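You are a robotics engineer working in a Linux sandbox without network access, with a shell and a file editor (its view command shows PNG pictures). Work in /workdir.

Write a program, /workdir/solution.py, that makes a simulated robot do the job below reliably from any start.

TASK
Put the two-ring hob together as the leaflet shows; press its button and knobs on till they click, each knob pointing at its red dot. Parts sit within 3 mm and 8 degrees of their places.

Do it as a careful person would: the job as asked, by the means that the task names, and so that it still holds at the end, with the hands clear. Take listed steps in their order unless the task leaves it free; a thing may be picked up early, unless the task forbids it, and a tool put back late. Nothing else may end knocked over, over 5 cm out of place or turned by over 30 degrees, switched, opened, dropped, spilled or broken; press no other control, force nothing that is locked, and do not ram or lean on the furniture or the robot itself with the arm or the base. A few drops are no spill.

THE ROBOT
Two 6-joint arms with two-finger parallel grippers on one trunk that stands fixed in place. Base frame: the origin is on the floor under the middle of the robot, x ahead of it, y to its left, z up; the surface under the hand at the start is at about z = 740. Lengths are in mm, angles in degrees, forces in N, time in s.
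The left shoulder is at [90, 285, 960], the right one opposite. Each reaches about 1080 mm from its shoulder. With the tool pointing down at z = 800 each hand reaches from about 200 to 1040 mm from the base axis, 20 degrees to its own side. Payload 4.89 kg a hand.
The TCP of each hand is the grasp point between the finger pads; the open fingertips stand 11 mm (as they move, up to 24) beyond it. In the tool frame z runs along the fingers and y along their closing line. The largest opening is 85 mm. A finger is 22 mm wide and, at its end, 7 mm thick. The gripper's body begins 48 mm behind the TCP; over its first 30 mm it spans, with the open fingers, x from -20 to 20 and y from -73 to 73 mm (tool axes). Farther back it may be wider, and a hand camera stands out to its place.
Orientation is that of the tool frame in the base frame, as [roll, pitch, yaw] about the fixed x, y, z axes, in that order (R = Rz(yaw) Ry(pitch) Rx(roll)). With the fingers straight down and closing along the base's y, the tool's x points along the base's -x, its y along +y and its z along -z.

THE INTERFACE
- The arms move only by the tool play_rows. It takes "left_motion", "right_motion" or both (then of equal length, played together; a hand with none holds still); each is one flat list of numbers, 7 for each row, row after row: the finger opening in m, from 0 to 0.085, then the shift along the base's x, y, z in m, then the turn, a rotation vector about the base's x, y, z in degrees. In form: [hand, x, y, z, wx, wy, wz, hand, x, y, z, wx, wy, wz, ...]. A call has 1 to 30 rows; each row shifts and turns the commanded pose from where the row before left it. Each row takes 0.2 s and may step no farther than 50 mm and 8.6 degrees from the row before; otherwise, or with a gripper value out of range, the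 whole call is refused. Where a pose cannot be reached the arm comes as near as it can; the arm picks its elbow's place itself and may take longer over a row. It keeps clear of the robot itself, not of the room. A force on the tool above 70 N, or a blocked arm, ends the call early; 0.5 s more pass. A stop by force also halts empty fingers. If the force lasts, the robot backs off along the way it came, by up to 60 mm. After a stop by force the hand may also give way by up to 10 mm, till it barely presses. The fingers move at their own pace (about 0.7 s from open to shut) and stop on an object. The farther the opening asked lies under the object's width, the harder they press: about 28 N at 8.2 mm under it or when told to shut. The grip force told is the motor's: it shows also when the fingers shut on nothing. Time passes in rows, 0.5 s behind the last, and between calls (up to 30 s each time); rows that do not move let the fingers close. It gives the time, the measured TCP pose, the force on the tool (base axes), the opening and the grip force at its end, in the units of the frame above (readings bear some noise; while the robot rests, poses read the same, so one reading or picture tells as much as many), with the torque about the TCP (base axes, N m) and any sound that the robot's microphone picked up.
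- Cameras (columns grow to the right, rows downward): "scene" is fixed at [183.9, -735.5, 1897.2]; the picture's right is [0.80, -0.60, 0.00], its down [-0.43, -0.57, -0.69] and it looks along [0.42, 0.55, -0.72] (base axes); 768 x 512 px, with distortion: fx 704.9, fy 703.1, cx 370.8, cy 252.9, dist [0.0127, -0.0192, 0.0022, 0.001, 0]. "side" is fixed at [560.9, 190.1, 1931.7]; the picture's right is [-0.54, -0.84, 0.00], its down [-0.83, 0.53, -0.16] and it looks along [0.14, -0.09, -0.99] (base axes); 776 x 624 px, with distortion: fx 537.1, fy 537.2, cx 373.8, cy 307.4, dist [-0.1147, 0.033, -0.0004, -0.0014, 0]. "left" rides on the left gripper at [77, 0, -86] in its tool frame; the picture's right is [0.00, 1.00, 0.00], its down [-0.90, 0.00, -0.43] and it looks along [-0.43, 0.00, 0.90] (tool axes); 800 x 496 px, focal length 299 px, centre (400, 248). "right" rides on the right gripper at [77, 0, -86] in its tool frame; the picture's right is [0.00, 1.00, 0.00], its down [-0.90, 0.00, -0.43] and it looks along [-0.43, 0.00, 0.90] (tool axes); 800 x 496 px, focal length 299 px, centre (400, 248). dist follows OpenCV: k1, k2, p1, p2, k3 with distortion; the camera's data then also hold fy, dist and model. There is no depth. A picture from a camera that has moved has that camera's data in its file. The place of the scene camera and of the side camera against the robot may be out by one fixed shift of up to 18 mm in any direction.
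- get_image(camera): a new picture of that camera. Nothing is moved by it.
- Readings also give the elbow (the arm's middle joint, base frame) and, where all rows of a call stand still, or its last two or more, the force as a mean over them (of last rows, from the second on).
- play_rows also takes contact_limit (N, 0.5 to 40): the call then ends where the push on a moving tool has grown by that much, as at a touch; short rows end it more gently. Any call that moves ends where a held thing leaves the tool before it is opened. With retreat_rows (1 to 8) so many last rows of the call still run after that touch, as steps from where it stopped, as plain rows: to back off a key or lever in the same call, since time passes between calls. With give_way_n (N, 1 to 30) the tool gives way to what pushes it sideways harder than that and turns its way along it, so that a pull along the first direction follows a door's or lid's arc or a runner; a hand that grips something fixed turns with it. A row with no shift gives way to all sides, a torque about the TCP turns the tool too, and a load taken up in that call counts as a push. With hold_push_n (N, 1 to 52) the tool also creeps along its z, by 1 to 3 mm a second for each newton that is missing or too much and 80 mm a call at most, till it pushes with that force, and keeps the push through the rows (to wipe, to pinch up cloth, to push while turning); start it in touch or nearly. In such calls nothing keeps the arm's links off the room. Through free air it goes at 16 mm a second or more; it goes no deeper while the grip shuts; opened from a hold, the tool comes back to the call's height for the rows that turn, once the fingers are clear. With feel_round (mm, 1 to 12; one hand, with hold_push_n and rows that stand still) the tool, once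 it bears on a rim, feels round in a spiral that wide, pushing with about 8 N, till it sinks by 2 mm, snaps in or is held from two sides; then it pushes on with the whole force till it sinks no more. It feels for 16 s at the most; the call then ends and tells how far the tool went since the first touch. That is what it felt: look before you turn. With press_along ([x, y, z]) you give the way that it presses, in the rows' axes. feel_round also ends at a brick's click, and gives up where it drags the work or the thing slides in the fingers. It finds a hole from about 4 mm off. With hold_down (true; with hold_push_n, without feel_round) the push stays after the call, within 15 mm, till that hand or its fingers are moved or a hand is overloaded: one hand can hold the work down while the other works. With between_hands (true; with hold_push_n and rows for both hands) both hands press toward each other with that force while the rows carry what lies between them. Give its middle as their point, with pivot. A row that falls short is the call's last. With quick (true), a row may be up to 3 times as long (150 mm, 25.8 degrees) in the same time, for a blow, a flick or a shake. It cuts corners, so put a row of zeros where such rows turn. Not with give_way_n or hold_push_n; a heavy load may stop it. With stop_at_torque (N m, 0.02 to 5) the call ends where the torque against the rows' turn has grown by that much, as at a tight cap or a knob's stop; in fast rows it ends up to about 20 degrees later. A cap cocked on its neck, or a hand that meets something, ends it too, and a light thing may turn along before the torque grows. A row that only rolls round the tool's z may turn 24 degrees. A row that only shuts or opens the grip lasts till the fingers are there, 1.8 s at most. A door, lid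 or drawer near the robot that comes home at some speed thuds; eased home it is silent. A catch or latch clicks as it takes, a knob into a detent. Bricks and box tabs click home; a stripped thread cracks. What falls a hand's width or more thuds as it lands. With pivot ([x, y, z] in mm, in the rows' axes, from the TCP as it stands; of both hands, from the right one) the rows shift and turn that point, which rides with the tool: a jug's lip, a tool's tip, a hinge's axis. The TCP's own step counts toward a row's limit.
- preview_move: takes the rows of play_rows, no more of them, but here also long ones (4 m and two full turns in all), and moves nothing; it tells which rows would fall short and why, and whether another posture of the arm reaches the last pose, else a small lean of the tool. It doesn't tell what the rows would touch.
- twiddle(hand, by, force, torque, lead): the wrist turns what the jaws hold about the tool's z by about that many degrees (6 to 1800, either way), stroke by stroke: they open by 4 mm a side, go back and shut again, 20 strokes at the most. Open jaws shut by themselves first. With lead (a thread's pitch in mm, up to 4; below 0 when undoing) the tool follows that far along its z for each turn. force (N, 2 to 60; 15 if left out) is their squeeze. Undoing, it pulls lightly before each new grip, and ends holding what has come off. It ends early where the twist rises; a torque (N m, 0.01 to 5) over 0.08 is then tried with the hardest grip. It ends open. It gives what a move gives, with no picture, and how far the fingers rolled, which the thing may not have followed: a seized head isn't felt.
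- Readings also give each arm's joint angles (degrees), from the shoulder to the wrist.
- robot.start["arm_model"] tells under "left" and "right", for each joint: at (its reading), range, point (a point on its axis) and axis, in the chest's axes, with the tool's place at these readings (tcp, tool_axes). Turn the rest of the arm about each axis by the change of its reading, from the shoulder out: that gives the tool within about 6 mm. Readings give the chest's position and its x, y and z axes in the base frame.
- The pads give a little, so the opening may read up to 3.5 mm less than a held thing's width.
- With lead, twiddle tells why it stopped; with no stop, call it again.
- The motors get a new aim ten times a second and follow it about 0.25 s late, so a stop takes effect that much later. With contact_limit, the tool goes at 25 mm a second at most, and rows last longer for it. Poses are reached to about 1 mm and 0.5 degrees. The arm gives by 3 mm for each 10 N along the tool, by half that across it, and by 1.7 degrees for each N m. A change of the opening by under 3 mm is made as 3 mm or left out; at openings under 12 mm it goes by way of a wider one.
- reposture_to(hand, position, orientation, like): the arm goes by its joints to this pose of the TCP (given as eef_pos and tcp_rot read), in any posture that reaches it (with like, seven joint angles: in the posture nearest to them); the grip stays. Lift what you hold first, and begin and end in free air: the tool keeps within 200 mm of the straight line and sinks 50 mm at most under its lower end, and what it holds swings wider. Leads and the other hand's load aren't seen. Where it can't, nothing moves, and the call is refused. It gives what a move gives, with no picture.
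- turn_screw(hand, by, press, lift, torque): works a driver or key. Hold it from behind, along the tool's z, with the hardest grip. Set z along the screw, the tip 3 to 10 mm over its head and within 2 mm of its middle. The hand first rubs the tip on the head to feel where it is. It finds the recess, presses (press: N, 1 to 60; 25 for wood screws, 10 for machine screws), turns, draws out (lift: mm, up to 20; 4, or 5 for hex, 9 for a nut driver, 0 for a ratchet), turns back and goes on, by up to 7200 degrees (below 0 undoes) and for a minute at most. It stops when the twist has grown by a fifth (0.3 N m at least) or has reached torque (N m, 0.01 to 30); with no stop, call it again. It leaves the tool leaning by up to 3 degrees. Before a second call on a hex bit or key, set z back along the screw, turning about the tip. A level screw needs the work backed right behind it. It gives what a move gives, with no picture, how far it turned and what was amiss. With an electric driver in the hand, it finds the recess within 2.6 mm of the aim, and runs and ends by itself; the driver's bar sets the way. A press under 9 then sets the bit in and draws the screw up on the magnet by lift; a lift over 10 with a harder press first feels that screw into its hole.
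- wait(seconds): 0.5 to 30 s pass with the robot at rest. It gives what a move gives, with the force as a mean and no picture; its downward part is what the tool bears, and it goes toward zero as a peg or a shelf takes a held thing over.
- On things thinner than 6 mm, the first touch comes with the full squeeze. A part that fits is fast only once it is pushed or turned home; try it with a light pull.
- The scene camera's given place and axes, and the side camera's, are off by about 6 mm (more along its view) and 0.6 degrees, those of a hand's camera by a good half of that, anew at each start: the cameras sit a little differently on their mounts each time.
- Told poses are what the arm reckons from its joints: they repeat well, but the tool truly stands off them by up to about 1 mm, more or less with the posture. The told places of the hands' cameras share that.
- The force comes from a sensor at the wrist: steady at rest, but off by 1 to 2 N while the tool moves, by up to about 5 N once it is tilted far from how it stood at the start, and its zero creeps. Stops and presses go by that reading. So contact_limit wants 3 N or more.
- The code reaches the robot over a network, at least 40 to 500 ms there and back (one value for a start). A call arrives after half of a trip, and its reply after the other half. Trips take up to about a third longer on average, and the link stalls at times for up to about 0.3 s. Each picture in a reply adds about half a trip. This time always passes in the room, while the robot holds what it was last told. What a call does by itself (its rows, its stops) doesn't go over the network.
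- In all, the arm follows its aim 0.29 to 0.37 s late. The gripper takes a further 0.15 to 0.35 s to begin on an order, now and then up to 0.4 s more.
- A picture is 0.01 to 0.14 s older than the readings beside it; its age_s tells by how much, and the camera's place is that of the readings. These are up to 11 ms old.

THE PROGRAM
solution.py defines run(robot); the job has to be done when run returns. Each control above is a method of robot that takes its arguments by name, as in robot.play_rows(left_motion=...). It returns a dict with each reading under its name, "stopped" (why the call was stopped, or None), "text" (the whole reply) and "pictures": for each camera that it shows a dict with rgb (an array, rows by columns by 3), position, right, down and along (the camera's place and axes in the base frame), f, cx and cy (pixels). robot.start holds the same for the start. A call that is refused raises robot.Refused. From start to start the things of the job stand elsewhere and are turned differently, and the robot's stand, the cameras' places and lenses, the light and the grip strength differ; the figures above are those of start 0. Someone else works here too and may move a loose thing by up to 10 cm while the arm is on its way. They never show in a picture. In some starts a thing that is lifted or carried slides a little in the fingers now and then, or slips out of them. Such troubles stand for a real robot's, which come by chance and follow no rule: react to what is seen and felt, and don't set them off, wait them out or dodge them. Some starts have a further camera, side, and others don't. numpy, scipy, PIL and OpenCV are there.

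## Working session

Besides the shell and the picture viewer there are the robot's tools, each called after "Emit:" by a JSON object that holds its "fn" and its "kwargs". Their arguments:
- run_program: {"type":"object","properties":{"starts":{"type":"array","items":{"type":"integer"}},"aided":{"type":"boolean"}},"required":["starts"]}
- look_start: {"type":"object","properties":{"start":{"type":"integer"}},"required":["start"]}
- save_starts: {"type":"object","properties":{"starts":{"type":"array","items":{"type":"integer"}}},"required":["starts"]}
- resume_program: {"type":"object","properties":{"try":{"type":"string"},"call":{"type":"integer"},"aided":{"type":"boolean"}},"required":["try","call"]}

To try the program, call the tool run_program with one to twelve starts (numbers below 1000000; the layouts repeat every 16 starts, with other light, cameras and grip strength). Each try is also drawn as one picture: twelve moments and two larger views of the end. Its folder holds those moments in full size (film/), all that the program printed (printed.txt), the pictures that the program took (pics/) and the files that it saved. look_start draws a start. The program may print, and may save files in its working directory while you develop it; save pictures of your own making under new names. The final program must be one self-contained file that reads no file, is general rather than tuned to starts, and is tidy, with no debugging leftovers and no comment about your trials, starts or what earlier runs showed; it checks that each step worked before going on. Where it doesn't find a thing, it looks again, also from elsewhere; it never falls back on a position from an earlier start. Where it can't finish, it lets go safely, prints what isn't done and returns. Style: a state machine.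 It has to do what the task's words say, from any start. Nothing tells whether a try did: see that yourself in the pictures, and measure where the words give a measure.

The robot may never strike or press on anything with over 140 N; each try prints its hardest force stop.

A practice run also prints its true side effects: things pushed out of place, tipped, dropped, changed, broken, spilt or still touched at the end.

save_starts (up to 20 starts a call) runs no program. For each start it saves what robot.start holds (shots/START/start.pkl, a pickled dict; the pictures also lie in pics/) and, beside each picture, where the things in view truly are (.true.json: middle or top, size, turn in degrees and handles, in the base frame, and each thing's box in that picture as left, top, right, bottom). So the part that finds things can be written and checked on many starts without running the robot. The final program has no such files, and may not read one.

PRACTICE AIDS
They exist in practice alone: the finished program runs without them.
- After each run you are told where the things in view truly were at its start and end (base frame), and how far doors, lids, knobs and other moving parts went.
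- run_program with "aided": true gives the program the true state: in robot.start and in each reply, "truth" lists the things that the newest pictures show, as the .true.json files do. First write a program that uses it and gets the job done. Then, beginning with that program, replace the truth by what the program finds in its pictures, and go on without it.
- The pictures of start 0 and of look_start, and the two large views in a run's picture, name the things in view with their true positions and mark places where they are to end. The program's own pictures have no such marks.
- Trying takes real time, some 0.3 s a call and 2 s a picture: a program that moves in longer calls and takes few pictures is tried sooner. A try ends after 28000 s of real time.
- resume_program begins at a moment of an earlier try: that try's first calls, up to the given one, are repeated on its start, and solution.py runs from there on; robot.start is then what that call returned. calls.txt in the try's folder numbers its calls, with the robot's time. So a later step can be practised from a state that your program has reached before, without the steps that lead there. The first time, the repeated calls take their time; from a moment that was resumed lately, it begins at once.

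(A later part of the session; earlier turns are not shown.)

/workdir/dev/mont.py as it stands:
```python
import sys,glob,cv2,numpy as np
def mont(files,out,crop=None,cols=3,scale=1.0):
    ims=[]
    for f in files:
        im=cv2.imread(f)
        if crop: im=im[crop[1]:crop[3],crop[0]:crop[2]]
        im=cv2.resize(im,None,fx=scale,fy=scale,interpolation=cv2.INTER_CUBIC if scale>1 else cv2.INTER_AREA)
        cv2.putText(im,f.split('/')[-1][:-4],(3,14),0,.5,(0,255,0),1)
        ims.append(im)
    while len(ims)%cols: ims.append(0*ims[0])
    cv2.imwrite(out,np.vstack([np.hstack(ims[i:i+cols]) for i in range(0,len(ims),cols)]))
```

Emit:
{"fn": "run_program", "kwargs": {"starts": [17]}}

```text
start 17: the program ran to its end; ended at 74 s after 50 calls; force stops 0; side effects: none; picture: runs/007_start17/film.png
truly, at the start (base frame, mm): drip dish middle [778.0, 448.0, 747.0], turned -116.0 degrees; large burner middle [1069.0, -294.0, 753.0], turned 81.0 degrees; large flame ring middle [871.0, 248.0, 747.0], turned -89.0 degrees; large burner cap middle [734.0, -291.0, 747.0], turned -79.0 degrees; pan support middle [973.0, 390.0, 775.0], turned 38.0 degrees; knob collar middle [753.0, 299.0, 744.0], turned -73.0 degrees; drip dish middle [751.0, -415.0, 747.0], turned 110.0 degrees; small burner middle [947.0, 250.0, 753.0], turned -99.0 degrees; small flame ring middle [900.0, -251.0, 747.0], turned 47.0 degrees; small burner cap middle [753.0, 190.0, 747.0], turned 42.0 degrees; pan support middle [931.0, -373.0, 775.0], turned -93.0 degrees; knob collar middle [751.0, -139.0, 744.0], turned 12.0 degrees; gas knob middle [713.0, 58.0, 754.0], turned 130.0 degrees; gas knob middle [698.0, -58.0, 754.0], turned 115.0 degrees; igniter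 button middle [774.0, 64.0, 748.0], turned -75.0 degrees
truly, at the end (base frame, mm): drip dish middle [778.0, 448.0, 747.0], turned -116.0 degrees; large burner middle [1069.0, -294.0, 753.0], turned 81.0 degrees; large flame ring middle [871.0, 248.0, 747.0], turned -89.0 degrees; large burner cap middle [734.0, -291.0, 747.0], turned -79.0 degrees; pan support middle [973.0, 390.0, 775.0], turned 38.0 degrees; knob collar middle [753.0, 299.0, 744.0], turned -73.0 degrees; drip dish middle [751.0, -415.0, 747.0], turned 110.0 degrees; small burner middle [947.0, 250.0, 753.0], turned -99.0 degrees; small flame ring middle [900.0, -251.0, 747.0], turned 47.0 degrees; small burner cap middle [753.0, 190.0, 747.0], turned 42.0 degrees; pan support middle [931.0, -373.0, 775.0], turned -93.0 degrees; knob collar middle [751.0, -139.0, 744.0], turned 12.0 degrees; gas knob middle [713.0, 58.0, 754.0], turned 130.0 degrees; gas knob middle [698.0, -58.0, 754.0], turned 115.0 degrees; igniter button middle [774.0, 64.0, 748.0], turned -75.0 degrees
hob [938.08   2.68 808.55] -0.45825711072315867
left touch True 810.0 [0.  0.1 2.2]
  roll (np.float64(30.24331905622512), np.float64(-29.782932680437455)) -29.7 9 [0.46 0.44 0.24]
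  roll (np.float64(15.478657793453522), np.float64(20.485607210123902)) 20.6 10 [ 0.03 -0.5   0.1 ]
  roll (np.float64(12.660397176688662), np.float64(69.79644046031905)) 69.9 5 [ 0.09 -0.06 -0.07]
  roll (np.float64(59.49620100553727), np.float64(154.66204579527752)) 154.6 8 [ 0.47  0.31 -0.97]
  roll (np.float64(167.63040562453295), np.float64(154.3449814513375)) 154.3 9 [-0.63 -0.11  0.94]
left hob [937.91   4.67 810.06] -0.12 mount [-0.28  1.67 -0.26  0.12  0.21 -0.17] miss 0.05 0.0
right touch True 810.6 [-1.  -0.3  1.7]
  roll (np.float64(28.78539708101914), np.float64(-29.767551083231155)) -29.8 8 [-0.6  -0.09  0.24]
  roll (np.float64(14.02463070067688), np.float64(20.499113876787675)) 20.5 10 [0.14 0.24 0.1 ]
  roll (np.float64(19.07300308656818), np.float64(69.70898234446427)) 69.9 5 [-0.37 -0.47  0.33]
  roll (np.float64(58.04559319759403), np.float64(154.6781684237697)) 154.9 8 [1.2  0.69 0.43]
  roll (np.float64(166.21153482686157), np.float64(154.36801915580102)) 154.1 9 [-0.3  -0.76 -0.26]
right hob [937.86   5.3  810.76] -0.07 mount [ 1.35 -0.54  2.49  0.05  0.34 -0.24] miss 0.06 0.0
```

Emit:
{"fn": "run_program", "kwargs": {"starts": [16,18,24,26,28,29]}}

```text
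start 16: the program ran to its end; ended at 88 s after 50 calls; force stops 0; side effects: none; picture: runs/008_start16/film.png
truly, at the start (base frame, mm): drip dish middle [786.0, 507.0, 747.0], turned -73.0 degrees; large burner middle [921.0, -142.0, 753.0], turned -91.0 degrees; large flame ring middle [794.0, 344.0, 747.0], turned -176.0 degrees; large burner cap middle [1025.0, -178.0, 747.0], turned -155.0 degrees; pan support middle [971.0, 488.0, 775.0], turned -108.0 degrees; knob collar middle [714.0, 169.0, 744.0], turned -64.0 degrees; drip dish middle [712.0, -249.0, 747.0], turned -98.0 degrees; small burner middle [867.0, 355.0, 753.0], turned -75.0 degrees; small flame ring middle [846.0, -160.0, 747.0], turned -70.0 degrees; small burner cap middle [658.0, 411.0, 747.0], turned -4.0 degrees; pan support middle [934.0, -369.0, 760.0], turned 89.0 degrees; knob collar middle [653.0, -113.0, 744.0], turned -92.0 degrees; gas knob middle [625.0, 210.0, 754.0], turned -30.0 degrees; gas knob middle [685.0, 95.0, 754.0], turned 83.0 degrees; igniter button middle [709.0, -22.0, 748.0], turned 89.0 degrees
truly, at the end (base frame, mm): drip dish middle [786.0, 507.0, 747.0], turned -73.0 degrees; large burner middle [921.0, -142.0, 753.0], turned -91.0 degrees; large flame ring middle [794.0, 344.0, 747.0], turned -176.0 degrees; large burner cap middle [1025.0, -178.0, 747.0], turned -155.0 degrees; pan support middle [971.0, 488.0, 775.0], turned -108.0 degrees; knob collar middle [714.0, 169.0, 744.0], turned -64.0 degrees; drip dish middle [712.0, -249.0, 747.0], turned -98.0 degrees; small burner middle [867.0, 355.0, 753.0], turned -75.0 degrees; small flame ring middle [846.0, -160.0, 747.0], turned -70.0 degrees; small burner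 cap middle [658.0, 411.0, 747.0], turned -4.0 degrees; pan support middle [934.0, -369.0, 760.0], turned 89.0 degrees; knob collar middle [653.0, -113.0, 744.0], turned -92.0 degrees; gas knob middle [625.0, 210.0, 754.0], turned -30.0 degrees; gas knob middle [685.0, 95.0, 754.0], turned 83.0 degrees; igniter button middle [709.0, -22.0, 748.0], turned 89.0 degrees
hob [882.49 101.15 811.49] 0.0
left touch True 809.1 [-0.5  0.2  1.2]
  roll (np.float64(115.61983096367896), np.float64(-30.958389644126612)) -30.9 9 [0.6  0.15 0.14]
  roll (np.float64(22.73796546273661), np.float64(20.333237231830253)) 20.3 8 [-0.34 -0.23 -0.1 ]
  roll (np.float64(35.205633639006805), np.float64(69.17782469129925)) 69.2 5 [ 0.1  -0.02  0.13]
  roll (np.float64(145.62531356159593), np.float64(153.42814706382404)) 153.3 8 [-0.35  0.22 -0.77]
  roll (np.float64(255.79824271057623), np.float64(152.57069944258274)) 152.8 8 [ 0.21 -0.27  0.34]
left hob [887.86 103.87 809.2 ] 0.02 mount [ 1.13  1.83  5.97 -0.07  0.18  0.02] miss 0.07 0.0
right touch True 809.4000000000001 [-0.6 -0.3  1.4]
  roll (np.float64(34.148235394512426), np.float64(-29.833311194631307)) -29.8 10 [-0.24  0.56  0.54]
  roll (np.float64(19.360256250452267), np.float64(20.44127780995302)) 20.4 9 [ 0.66 -0.08 -0.7 ]
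  roll (np.float64(16.514240684661104), np.float64(69.72896084140052)) 69.5 7 [ 0.42 -0.53 -0.17]
  roll (np.float64(63.40594854556605), np.float64(154.6096664411063)) 154.8 7 [-0.9   0.07  0.23]
  roll (np.float64(171.58832626484548), np.float64(154.2718873020035)) 154.3 9 [ 0.34 -0.61  0.44]
right hob [887.57 105.8  809.66] 0.09 mount [-0.13 -1.37 -2.51  0.23  0.01  0.25] miss 0.06 0.1

start 18: the program ran to its end; ended at 74 s after 50 calls; force stops 0; side effects: none; picture: runs/008_start18/film.png
truly, at the start (base frame, mm): drip dish middle [715.0, 261.0, 747.0], turned 79.0 degrees; large burner middle [943.0, -290.0, 753.0], turned -147.0 degrees; large flame ring middle [885.0, 222.0, 747.0], turned 147.0 degrees; large burner cap middle [782.0, -320.0, 747.0], turned -159.0 degrees; pan support middle [964.0, 356.0, 775.0], turned -92.0 degrees; knob collar middle [706.0, 66.0, 744.0], turned -33.0 degrees; drip dish middle [721.0, -483.0, 747.0], turned -145.0 degrees; small burner middle [1008.0, 235.0, 753.0], turned 106.0 degrees; small flame ring middle [707.0, -160.0, 747.0], turned -172.0 degrees; small burner cap middle [728.0, 389.0, 747.0], turned -162.0 degrees; pan support middle [889.0, -448.0, 775.0], turned -92.0 degrees; knob collar middle [667.0, -326.0, 744.0], turned 53.0 degrees; gas knob middle [630.0, -20.0, 754.0], turned -29.0 degrees; gas knob middle [701.0, -226.0, 754.0], turned -4.0 degrees; igniter button middle [713.0, -96.0, 748.0], turned 60.0 degrees
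truly, at the end (base frame, mm): drip dish middle [715.0, 261.0, 747.0], turned 79.0 degrees; large burner middle [943.0, -290.0, 753.0], turned -147.0 degrees; large flame ring middle [885.0, 222.0, 747.0], turned 147.0 degrees; large burner cap middle [782.0, -320.0, 747.0], turned -159.0 degrees; pan support middle [964.0, 356.0, 775.0], turned -92.0 degrees; knob collar middle [706.0, 66.0, 744.0], turned -33.0 degrees; drip dish middle [721.0, -483.0, 747.0], turned -145.0 degrees; small burner middle [1008.0, 235.0, 753.0], turned 106.0 degrees; small flame ring middle [707.0, -160.0, 747.0], turned -172.0 degrees; small burner cap middle [728.0, 389.0, 747.0], turned -162.0 degrees; pan support middle [889.0, -448.0, 775.0], turned -92.0 degrees; knob collar middle [667.0, -326.0, 744.0], turned 53.0 degrees; gas knob middle [630.0, -20.0, 754.0], turned -29.0 degrees; gas knob middle [701.0, -226.0, 754.0], turned -4.0 degrees; igniter button middle [713.0, -96.0, 748.0], turned 60.0 degrees; spray face middle [830.0, 680.0, 833.0], turned -90.0 degrees
hob [886.32 -42.71 809.57] 0.3015539498682814
left touch True 810.4000000000001 [-0.1  0.3  0.9]
  roll (np.float64(57.95976564188402), np.float64(-30.14117734493871)) -29.9 10 [-0.11 -0.13  0.44]
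  roll (np.float64(19.76207391623018), np.float64(20.413963936311717)) 20.1 10 [-0.7  -0.42 -0.8 ]
  roll (np.float64(16.833912020565208), np.float64(69.64350387661563)) 69.8 6 [ 0.55 -0.05  0.73]
  roll (np.float64(87.46648148611871), np.float64(154.28632175280882)) 154.3 7 [ 0.66 -0.63 -1.37]
  roll (np.float64(196.2343555745672), np.float64(153.81428069177232)) 153.9 9 [-0.49  0.44  0.44]
left hob [888.92 -44.79 810.47] 0.15 mount [-1.28  1.    0.48 -0.2  -0.02 -0.  ] miss 0.07 0.1
right touch True 809.6 [0.1 0.  1.7]
  roll (np.float64(92.21478201440266), np.float64(-30.613603947609704)) -30.8 9 [-0.14 -0.67 -0.36]
  roll (np.float64(14.886519499076599), np.float64(20.432877151125666)) 20.6 9 [ 0.01  0.86 -0.3 ]
  roll (np.float64(19.628666336404876), np.float64(69.48424094686098)) 69.6 6 [-0.27  0.3   0.83]
  roll (np.float64(122.01002484302), np.float64(153.7909059753604)) 153.8 8 [-0.08 -0.84 -0.07]
  roll (np.float64(231.62458283695912), np.float64(153.1004128672476)) 152.9 9 [-0.32 -0.09  0.14]
right hob [887.73 -45.58 809.85] 0.01 mount [-0.08  0.77 -0.01 -0.19 -0.07 -0.54] miss 0.05 0.0

start 24: the program ran to its end; ended at 68 s after 50 calls; force stops 0; side effects: none; picture: runs/008_start24/film.png
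truly, at the start (base frame, mm): drip dish middle [637.0, 327.0, 747.0], turned 31.0 degrees; large burner middle [916.0, -348.0, 753.0], turned -62.0 degrees; large flame ring middle [578.0, 149.0, 747.0], turned 69.0 degrees; large burner cap middle [674.0, -339.0, 747.0], turned 13.0 degrees; pan support middle [998.0, 304.0, 775.0], turned -97.0 degrees; knob collar middle [721.0, 159.0, 744.0], turned -117.0 degrees; drip dish middle [750.0, -476.0, 747.0], turned -78.0 degrees; small burner middle [917.0, 173.0, 753.0], turned 99.0 degrees; small flame ring middle [596.0, -223.0, 747.0], turned 10.0 degrees; small burner cap middle [830.0, 195.0, 747.0], turned 53.0 degrees; pan support middle [941.0, -499.0, 775.0], turned -113.0 degrees; knob collar middle [615.0, -440.0, 744.0], turned 100.0 degrees; gas knob middle [610.0, 51.0, 754.0], turned 128.0 degrees; gas knob middle [637.0, -141.0, 754.0], turned 64.0 degrees; igniter button middle [664.0, 46.0, 748.0], turned 174.0 degrees; two-ring hob middle [822.0, -95.0, 786.0], turned -90.0 degrees
truly, at the end (base frame, mm): drip dish middle [637.0, 327.0, 747.0], turned 31.0 degrees; large burner middle [916.0, -348.0, 753.0], turned -62.0 degrees; large flame ring middle [578.0, 149.0, 747.0], turned 69.0 degrees; large burner cap middle [674.0, -339.0, 747.0], turned 13.0 degrees; pan support middle [998.0, 304.0, 775.0], turned -97.0 degrees; knob collar middle [721.0, 159.0, 744.0], turned -117.0 degrees; drip dish middle [750.0, -476.0, 747.0], turned -78.0 degrees; small burner middle [917.0, 173.0, 753.0], turned 99.0 degrees; small flame ring middle [596.0, -223.0, 747.0], turned 10.0 degrees; small burner cap middle [830.0, 195.0, 747.0], turned 53.0 degrees; pan support middle [941.0, -499.0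, 775.0], turned -113.0 degrees; knob collar middle [615.0, -440.0, 744.0], turned 100.0 degrees; gas knob middle [610.0, 51.0, 754.0], turned 128.0 degrees; gas knob middle [637.0, -141.0, 754.0], turned 64.0 degrees; igniter button middle [664.0, 46.0, 748.0], turned 174.0 degrees; spray face middle [780.0, 630.0, 833.0], turned -90.0 degrees
hob [840.36 -98.68 806.25] 0.2703801540669546
left touch True 810.1 [-0.5  0.1  0.9]
  roll (np.float64(70.72541584110832), np.float64(-30.308763615825853)) -30.2 9 [ 0.66  0.8  -0.36]
  roll (np.float64(16.853375663642737), np.float64(20.43563399863723)) 20.4 8 [-0.47 -0.2   0.9 ]
  roll (np.float64(13.853940568397775), np.float64(69.6450841524128)) 69.5 6 [ 0.22  0.95 -0.07]
  roll (np.float64(100.32811603054574), np.float64(154.11076089338516)) 154.1 7 [ 0.63 -0.32  0.03]
  roll (np.float64(209.38587368632557), np.float64(153.5618092805654)) 153.7 9 [ 0.19  0.81 -0.46]
left hob [837.51 -95.41 810.05] -0.1 mount [ 4.37 -1.81 -4.67 -0.22 -0.1   0.16] miss 0.06 0.0
right touch True 809.4000000000001 [-0.4  0.1  0.7]
  roll (np.float64(153.04863869550945), np.float64(-31.569485175672355)) -31.6 9 [ 0.3  -0.33 -0.26]
  roll (np.float64(60.500802915786494), np.float64(19.886399686048264)) 19.9 6 [ 0.05  0.38 -0.5 ]
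  roll (np.float64(72.76730354030997), np.float64(68.44972524648134)) 68.7 5 [-0.26  0.22  0.53]
  roll (np.float64(183.4752210356678), np.float64(152.7838084814218)) 153.0 8 [-0.57  0.43  0.63]
  roll (np.float64(294.8017642950964), np.float64(151.61491065958697)) 151.3 8 [ 0.16 -0.5  -0.06]
right hob [837.85 -94.27 809.54] -0.06 mount [-0.09 -1.53  4.31  0.2   0.25 -0.31] miss 0.07 0.0

start 26: the program ran to its end; ended at 82 s after 50 calls; force stops 0; side effects: none; picture: runs/008_start26/film.png
truly, at the start (base frame, mm): drip dish middle [696.0, 236.0, 747.0], turned 175.0 degrees; large burner middle [1021.0, -356.0, 753.0], turned -178.0 degrees; large flame ring middle [886.0, 158.0, 747.0], turned 78.0 degrees; large burner cap middle [752.0, -361.0, 747.0], turned -148.0 degrees; pan support middle [879.0, 311.0, 775.0], turned -87.0 degrees; knob collar middle [669.0, 20.0, 744.0], turned -114.0 degrees; drip dish middle [684.0, -493.0, 747.0], turned -81.0 degrees; small burner middle [969.0, 151.0, 753.0], turned 61.0 degrees; small flame ring middle [897.0, -361.0, 747.0], turned -176.0 degrees; small burner cap middle [701.0, 107.0, 747.0], turned -2.0 degrees; pan support middle [986.0, -501.0, 775.0], turned 16.0 degrees; knob collar middle [677.0, -194.0, 744.0], turned 169.0 degrees; gas knob middle [619.0, -43.0, 754.0], turned 92.0 degrees; gas knob middle [651.0, -118.0, 754.0], turned 112.0 degrees; igniter button middle [701.0, -93.0, 748.0], turned 69.0 degrees
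truly, at the end (base frame, mm): drip dish middle [696.0, 236.0, 747.0], turned 175.0 degrees; large burner middle [1021.0, -356.0, 753.0], turned -178.0 degrees; large flame ring middle [886.0, 158.0, 747.0], turned 78.0 degrees; large burner cap middle [752.0, -361.0, 747.0], turned -148.0 degrees; pan support middle [879.0, 311.0, 775.0], turned -87.0 degrees; knob collar middle [669.0, 20.0, 744.0], turned -114.0 degrees; drip dish middle [684.0, -493.0, 747.0], turned -81.0 degrees; small burner middle [969.0, 151.0, 753.0], turned 61.0 degrees; small flame ring middle [897.0, -361.0, 747.0], turned -176.0 degrees; small burner cap middle [701.0, 107.0, 747.0], turned -2.0 degrees; pan support middle [986.0, -501.0, 775.0], turned 16.0 degrees; knob collar middle [677.0, -194.0, 744.0], turned 169.0 degrees; gas knob middle [619.0, -43.0, 754.0], turned 92.0 degrees; gas knob middle [651.0, -118.0, 754.0], turned 112.0 degrees; igniter button middle [701.0, -93.0, 748.0], turned 69.0 degrees; spray face middle [830.0, 630.0, 833.0], turned -90.0 degrees
hob [888.49 -96.35 812.06] -0.25617341507888514
left touch True 810.0 [-0.2 -0.3  1.5]
  roll (np.float64(31.380990239565563), np.float64(-29.795116966025432)) -30.0 10 [-0.56 -0.22  0.04]
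  roll (np.float64(16.593995936868396), np.float64(20.475683445067375)) 20.6 9 [ 0.54  0.26 -0.9 ]
  roll (np.float64(13.76902621517047), np.float64(69.77932076588046)) 69.7 6 [-0.18  0.11  0.33]
  roll (np.float64(60.63769811940756), np.float64(154.6495672247408)) 154.8 7 [-0.66 -0.05  0.13]
  roll (np.float64(168.8257960639687), np.float64(154.32610924327244)) 154.5 9 [-0.25 -0.39  0.24]
left hob [888.12 -95.01 809.99] -0.03 mount [ 2.56  0.18  0.4   0.31 -0.07 -0.15] miss 0.07 0.0
right touch True 809.7 [-0.2 -0.4  0.7]
  roll (np.float64(108.80768309772941), np.float64(-30.858669397579405)) -31.1 5 [-0.11  0.06  0.14]
  roll (np.float64(15.900869059673482), np.float64(20.40660821753403)) 20.6 6 [ 0.46 -0.11  0.3 ]
  roll (np.float64(28.41048356725389), np.float64(69.29767739417885)) 69.1 4 [ 0.17 -0.08 -0.47]
  roll (np.float64(138.76858285300648), np.float64(153.53312760807202)) 153.7 7 [0.58 0.69 1.03]
  roll (np.float64(248.83079684649817), np.float64(152.72468651827506)) 152.7 6 [-0.42 -0.24 -0.06]
right hob [888.6  -95.63 809.88] -0.07 mount [ 1.81 -1.79 -0.46  0.33  0.05 -0.03] miss 0.07 0.0

start 28: the program ran to its end; ended at 70 s after 50 calls; force stops 0; side effects: none; picture: runs/008_start28/film.png
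truly, at the start (base frame, mm): drip dish middle [744.0, 412.0, 747.0], turned -91.0 degrees; large burner middle [876.0, -260.0, 753.0], turned 93.0 degrees; large flame ring middle [920.0, 259.0, 747.0], turned -88.0 degrees; large burner cap middle [746.0, -254.0, 747.0], turned -110.0 degrees; pan support middle [939.0, 406.0, 775.0], turned -97.0 degrees; knob collar middle [655.0, 208.0, 744.0], turned -56.0 degrees; drip dish middle [697.0, -400.0, 747.0], turned -95.0 degrees; small burner middle [1013.0, 259.0, 753.0], turned 109.0 degrees; small flame ring middle [1026.0, -247.0, 747.0], turned -144.0 degrees; small burner cap middle [813.0, 239.0, 747.0], turned 170.0 degrees; pan support middle [894.0, -400.0, 775.0], turned -115.0 degrees; knob collar middle [718.0, -89.0, 744.0], turned 173.0 degrees; gas knob middle [706.0, 94.0, 754.0], turned -122.0 degrees; gas knob middle [651.0, -148.0, 754.0], turned 23.0 degrees; igniter button middle [670.0, -37.0, 748.0], turned -91.0 degrees
truly, at the end (base frame, mm): drip dish middle [744.0, 412.0, 747.0], turned -91.0 degrees; large burner middle [876.0, -260.0, 753.0], turned 93.0 degrees; large flame ring middle [920.0, 259.0, 747.0], turned -88.0 degrees; large burner cap middle [746.0, -254.0, 747.0], turned -110.0 degrees; pan support middle [939.0, 406.0, 775.0], turned -97.0 degrees; knob collar middle [655.0, 208.0, 744.0], turned -56.0 degrees; drip dish middle [697.0, -400.0, 747.0], turned -95.0 degrees; small burner middle [1013.0, 259.0, 753.0], turned 109.0 degrees; small flame ring middle [1026.0, -247.0, 747.0], turned -144.0 degrees; small burner cap middle [813.0, 239.0, 747.0], turned 170.0 degrees; pan support middle [894.0, -400.0, 775.0], turned -115.0 degrees; knob collar middle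 [718.0, -89.0, 744.0], turned 173.0 degrees; gas knob middle [706.0, 94.0, 754.0], turned -122.0 degrees; gas knob middle [651.0, -148.0, 754.0], turned 23.0 degrees; igniter button middle [670.0, -37.0, 748.0], turned -91.0 degrees
hob [884.9    3.11 817.18] 0.2953364539470439
left touch True 810.5 [-0.2 -0.1  0.4]
  roll (np.float64(78.40214018286667), np.float64(-30.416833031791356)) -30.4 10 [0.44 0.47 0.84]
  roll (np.float64(16.758556505046727), np.float64(20.427525137253895)) 20.5 10 [-0.65 -0.36 -0.3 ]
  roll (np.float64(13.733204308582458), np.float64(69.61745463559795)) 69.5 6 [ 0.4  -0.04  0.03]
  roll (np.float64(108.09578944495001), np.float64(153.99694932466633)) 154.2 8 [0.41 0.13 0.53]
  roll (np.float64(217.36176331954005), np.float64(153.398938260173)) 153.2 9 [-0.53  0.45 -0.06]
left hob [887.82   5.04 810.66] 0.16 mount [ 0.31 -1.98  6.34 -0.01  0.24  0.1 ] miss 0.06 0.0
right touch True 809.6 [0.1 0.2 1.4]
  roll (np.float64(75.76313004728854), np.float64(-30.377673039346945)) -30.3 10 [-1.04 -0.21  0.44]
  roll (np.float64(14.038345810223973), np.float64(20.460186286025817)) 20.6 10 [0.14 0.16 0.1 ]
  roll (np.float64(18.858984894954915), np.float64(69.55719094088482)) 69.3 6 [-0.16  0.3  -0.87]
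  roll (np.float64(105.39876597974103), np.float64(154.03870014454785)) 153.9 8 [ 0.31 -0.91  0.13]
  roll (np.float64(214.58692974809094), np.float64(153.45665853164382)) 153.5 9 [-0.05 -0.6   0.04]
right hob [889.29   5.34 809.81] -0.13 mount [ 1.19 -3.26 -3.61  0.24 -0.17  0.13] miss 0.05 0.0

start 29: the program ran to its end; ended at 73 s after 50 calls; force stops 0; side effects: none; picture: runs/008_start29/film.png
truly, at the start (base frame, mm): drip dish middle [531.0, 438.0, 747.0], turned 154.0 degrees; large burner middle [728.0, -267.0, 753.0], turned -15.0 degrees; large flame ring middle [852.0, 301.0, 747.0], turned 7.0 degrees; large burner cap middle [503.0, -189.0, 747.0], turned 90.0 degrees; pan support middle [726.0, 380.0, 775.0], turned -84.0 degrees; knob collar middle [640.0, 262.0, 744.0], turned 66.0 degrees; drip dish middle [566.0, -370.0, 747.0], turned -85.0 degrees; small burner middle [740.0, 243.0, 753.0], turned 89.0 degrees; small flame ring middle [874.0, -263.0, 747.0], turned 177.0 degrees; small burner cap middle [531.0, 247.0, 747.0], turned -152.0 degrees; pan support middle [759.0, -420.0, 775.0], turned 30.0 degrees; knob collar middle [624.0, -254.0, 744.0], turned 38.0 degrees; gas knob middle [548.0, 137.0, 754.0], turned -11.0 degrees; gas knob middle [562.0, -10.0, 754.0], turned -93.0 degrees; igniter button middle [502.0, 60.0, 748.0], turned -48.0 degrees; scrap tin middle [770.0, 565.0, 752.0], turned -90.0 degrees
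truly, at the end (base frame, mm): drip dish middle [531.0, 438.0, 747.0], turned 154.0 degrees; large burner middle [728.0, -267.0, 753.0], turned -15.0 degrees; large flame ring middle [852.0, 301.0, 747.0], turned 7.0 degrees; large burner cap middle [503.0, -189.0, 747.0], turned 90.0 degrees; pan support middle [726.0, 380.0, 775.0], turned -84.0 degrees; knob collar middle [640.0, 262.0, 744.0], turned 66.0 degrees; drip dish middle [566.0, -370.0, 747.0], turned -85.0 degrees; small burner middle [740.0, 243.0, 753.0], turned 89.0 degrees; small flame ring middle [874.0, -263.0, 747.0], turned 177.0 degrees; small burner cap middle [531.0, 247.0, 747.0], turned -152.0 degrees; pan support middle [759.0, -420.0, 775.0], turned 30.0 degrees; knob collar middle [624.0, -254.0, 744.0], turned 38.0 degrees; gas knob middle [548.0, 137.0, 754.0], turned -11.0 degrees; gas knob middle [562.0, -10.0, 754.0], turned -93.0 degrees; igniter button middle [502.0, 60.0, 748.0], turned -48.0 degrees; spray face middle [680.0, 730.0, 833.0], turned -90.0 degrees
hob [734.67   6.15 808.66] 0.0
left touch True 809.8000000000001 [0.2 0.5 1.3]
  roll (np.float64(210.27586588779195), np.float64(-32.654130750304205)) -32.6 10 [-0.41 -0.2  -0.56]
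  roll (np.float64(118.38124979607107), np.float64(19.104029560281333)) 19.1 10 [-0.1   0.42  0.4 ]
  roll (np.float64(130.28459731537168), np.float64(67.18372882618752)) 67.2 6 [-0.63  0.44 -0.67]
  roll (np.float64(241.44334914978106), np.float64(151.63549828069102)) 151.6 7 [ 1.36 -0.52  1.33]
  roll (np.float64(354.7814331986666), np.float64(149.8661631547391)) 149.9 9 [-0.88 -0.19 -0.96]
left hob [737.47   4.78 809.92] -0.08 mount [-2.13  1.32  0.33 -0.11  0.11  0.  ] miss 0.07 0.0
right touch True 809.8000000000001 [-0.4  0.2  1.5]
  roll (np.float64(204.77362670840228), np.float64(-32.538293291693776)) -32.8 9 [ 0.21 -0.35  0.04]
  roll (np.float64(112.80849019499408), np.float64(19.186653884345674)) 19.5 8 [-0.4   0.19 -0.1 ]
  roll (np.float64(124.75083379929015), np.float64(67.31760325444965)) 67.1 5 [-0.6  -0.12  0.33]
  roll (np.float64(235.86399300178005), np.float64(151.75837813534739)) 151.8 7 [ 0.18  0.31 -0.57]
  roll (np.float64(348.98443915052934), np.float64(150.05678817540687)) 150.0 9 [-0.45 -0.71  0.44]
right hob [738.53   5.17 809.98] -0.11 mount [ 1.39 -0.23  8.07  0.1  -0.01  0.  ] miss 0.07 0.0
```

```bash
cd /workdir; ls runs/007_start17 runs/007_start17/pics | tr '\n' ' '; cd dev; python3 -c "
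from mont import *
f=sorted(glob.glob('../runs/007_start17/pics/*_left.png'))[-4:]+sorted(glob.glob('../runs/007_start17/pics/*_right.png'))[-4:]
mont([f[i] for i in (0,4,1,5,2,6,3,7)],'../v/a.png',(0,0,800,380),2,1)"
```

```text
runs/007_start17: cal.pkl calls.txt film film.png pics printed.txt solution.py  runs/007_start17/pics: 000_left.json 000_left.png 000_right.json 000_right.png 000_scene.json 000_scene.png 000_side.json 000_side.png 003_left.json 003_left.png 011_left.json 011_left.png 013_left.json 013_left.png 016_left.json 016_left.png 018_left.json 018_left.png 020_left.json 020_left.png 023_left.json 023_left.png 025_left.json 025_left.png 027_left.json 027_left.png 030_left.json 030_left.png 040_right.json 040_right.png 043_right.json 043_right.png 045_right.json 045_right.png 048_right.json 048_right.png 050_right.json 050_right.png 052_right.json 052_right.png 055_right.json 055_right.png 057_right.json 057_right.png 059_right.json 059_right.png 
```

View /workdir/v/a.png

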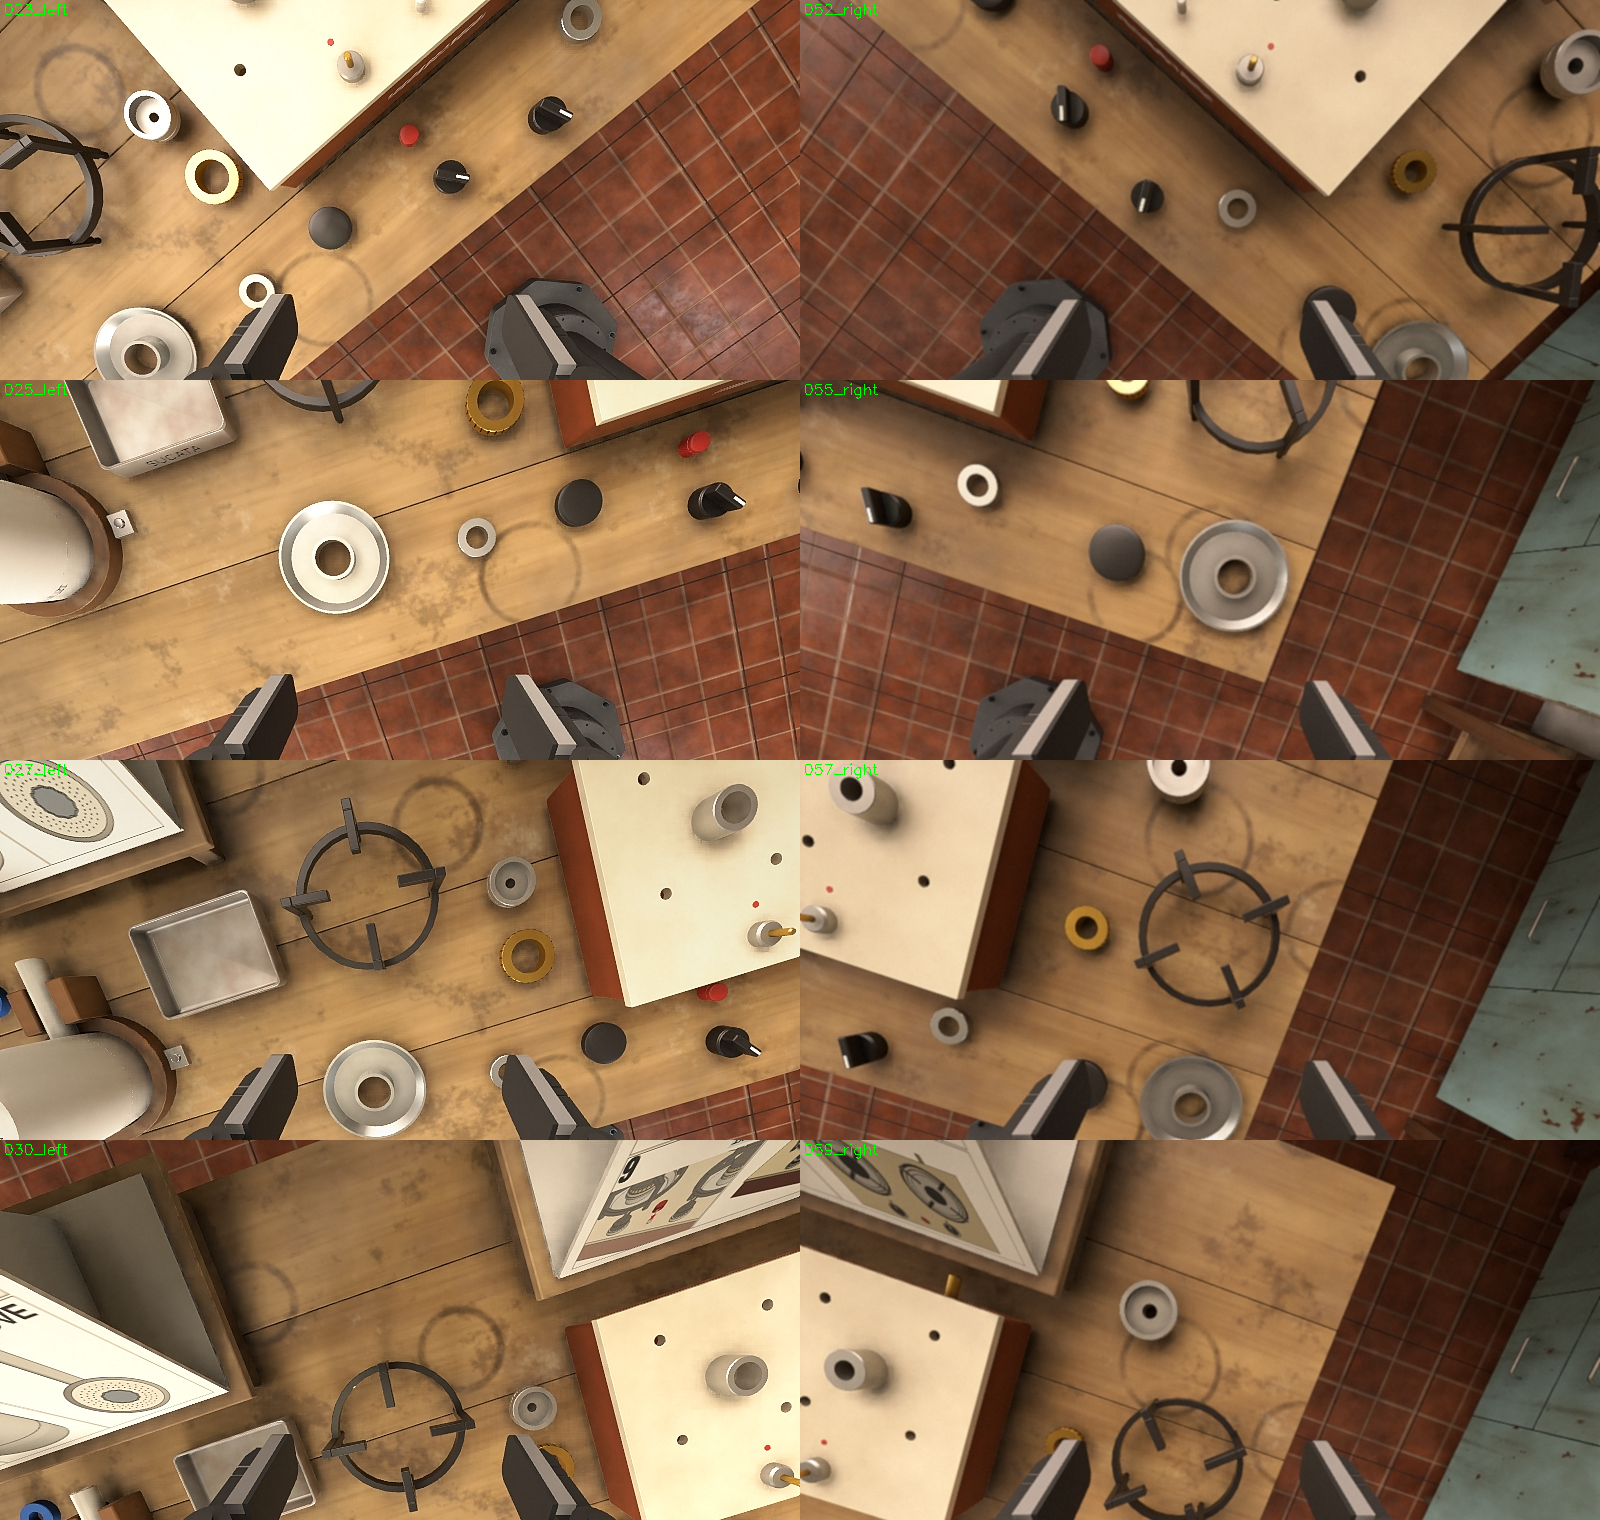

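```bash
cd /workdir && ls . src dev runs && cat build.sh
```

```text
.:
__pycache__
build.sh
dev
pics
runs
shots
solution.py
src
start0
tools_summary.py
v

dev:
__pycache__
base.py
collect.py
geo.py
hob.py
kin.py
leaf.py
m2.py
m3.py
meas.py
mont.py

runs:
002_start0
003_start6
004_start6
005_start6
006_start16
006_start17
006_start28
007_start17
008_start16
008_start18
008_start24
008_start26
008_start28
008_start29

src:
1_geometry.py
2_hob.py
3_gripper.py
4_view.py
7_arm.py
#!/bin/bash
cd /workdir; cat src/[0-9]*.py > dev/hob.py; cat dev/hob.py "$@" > solution.py; python3 -m py_compile solution.py
```

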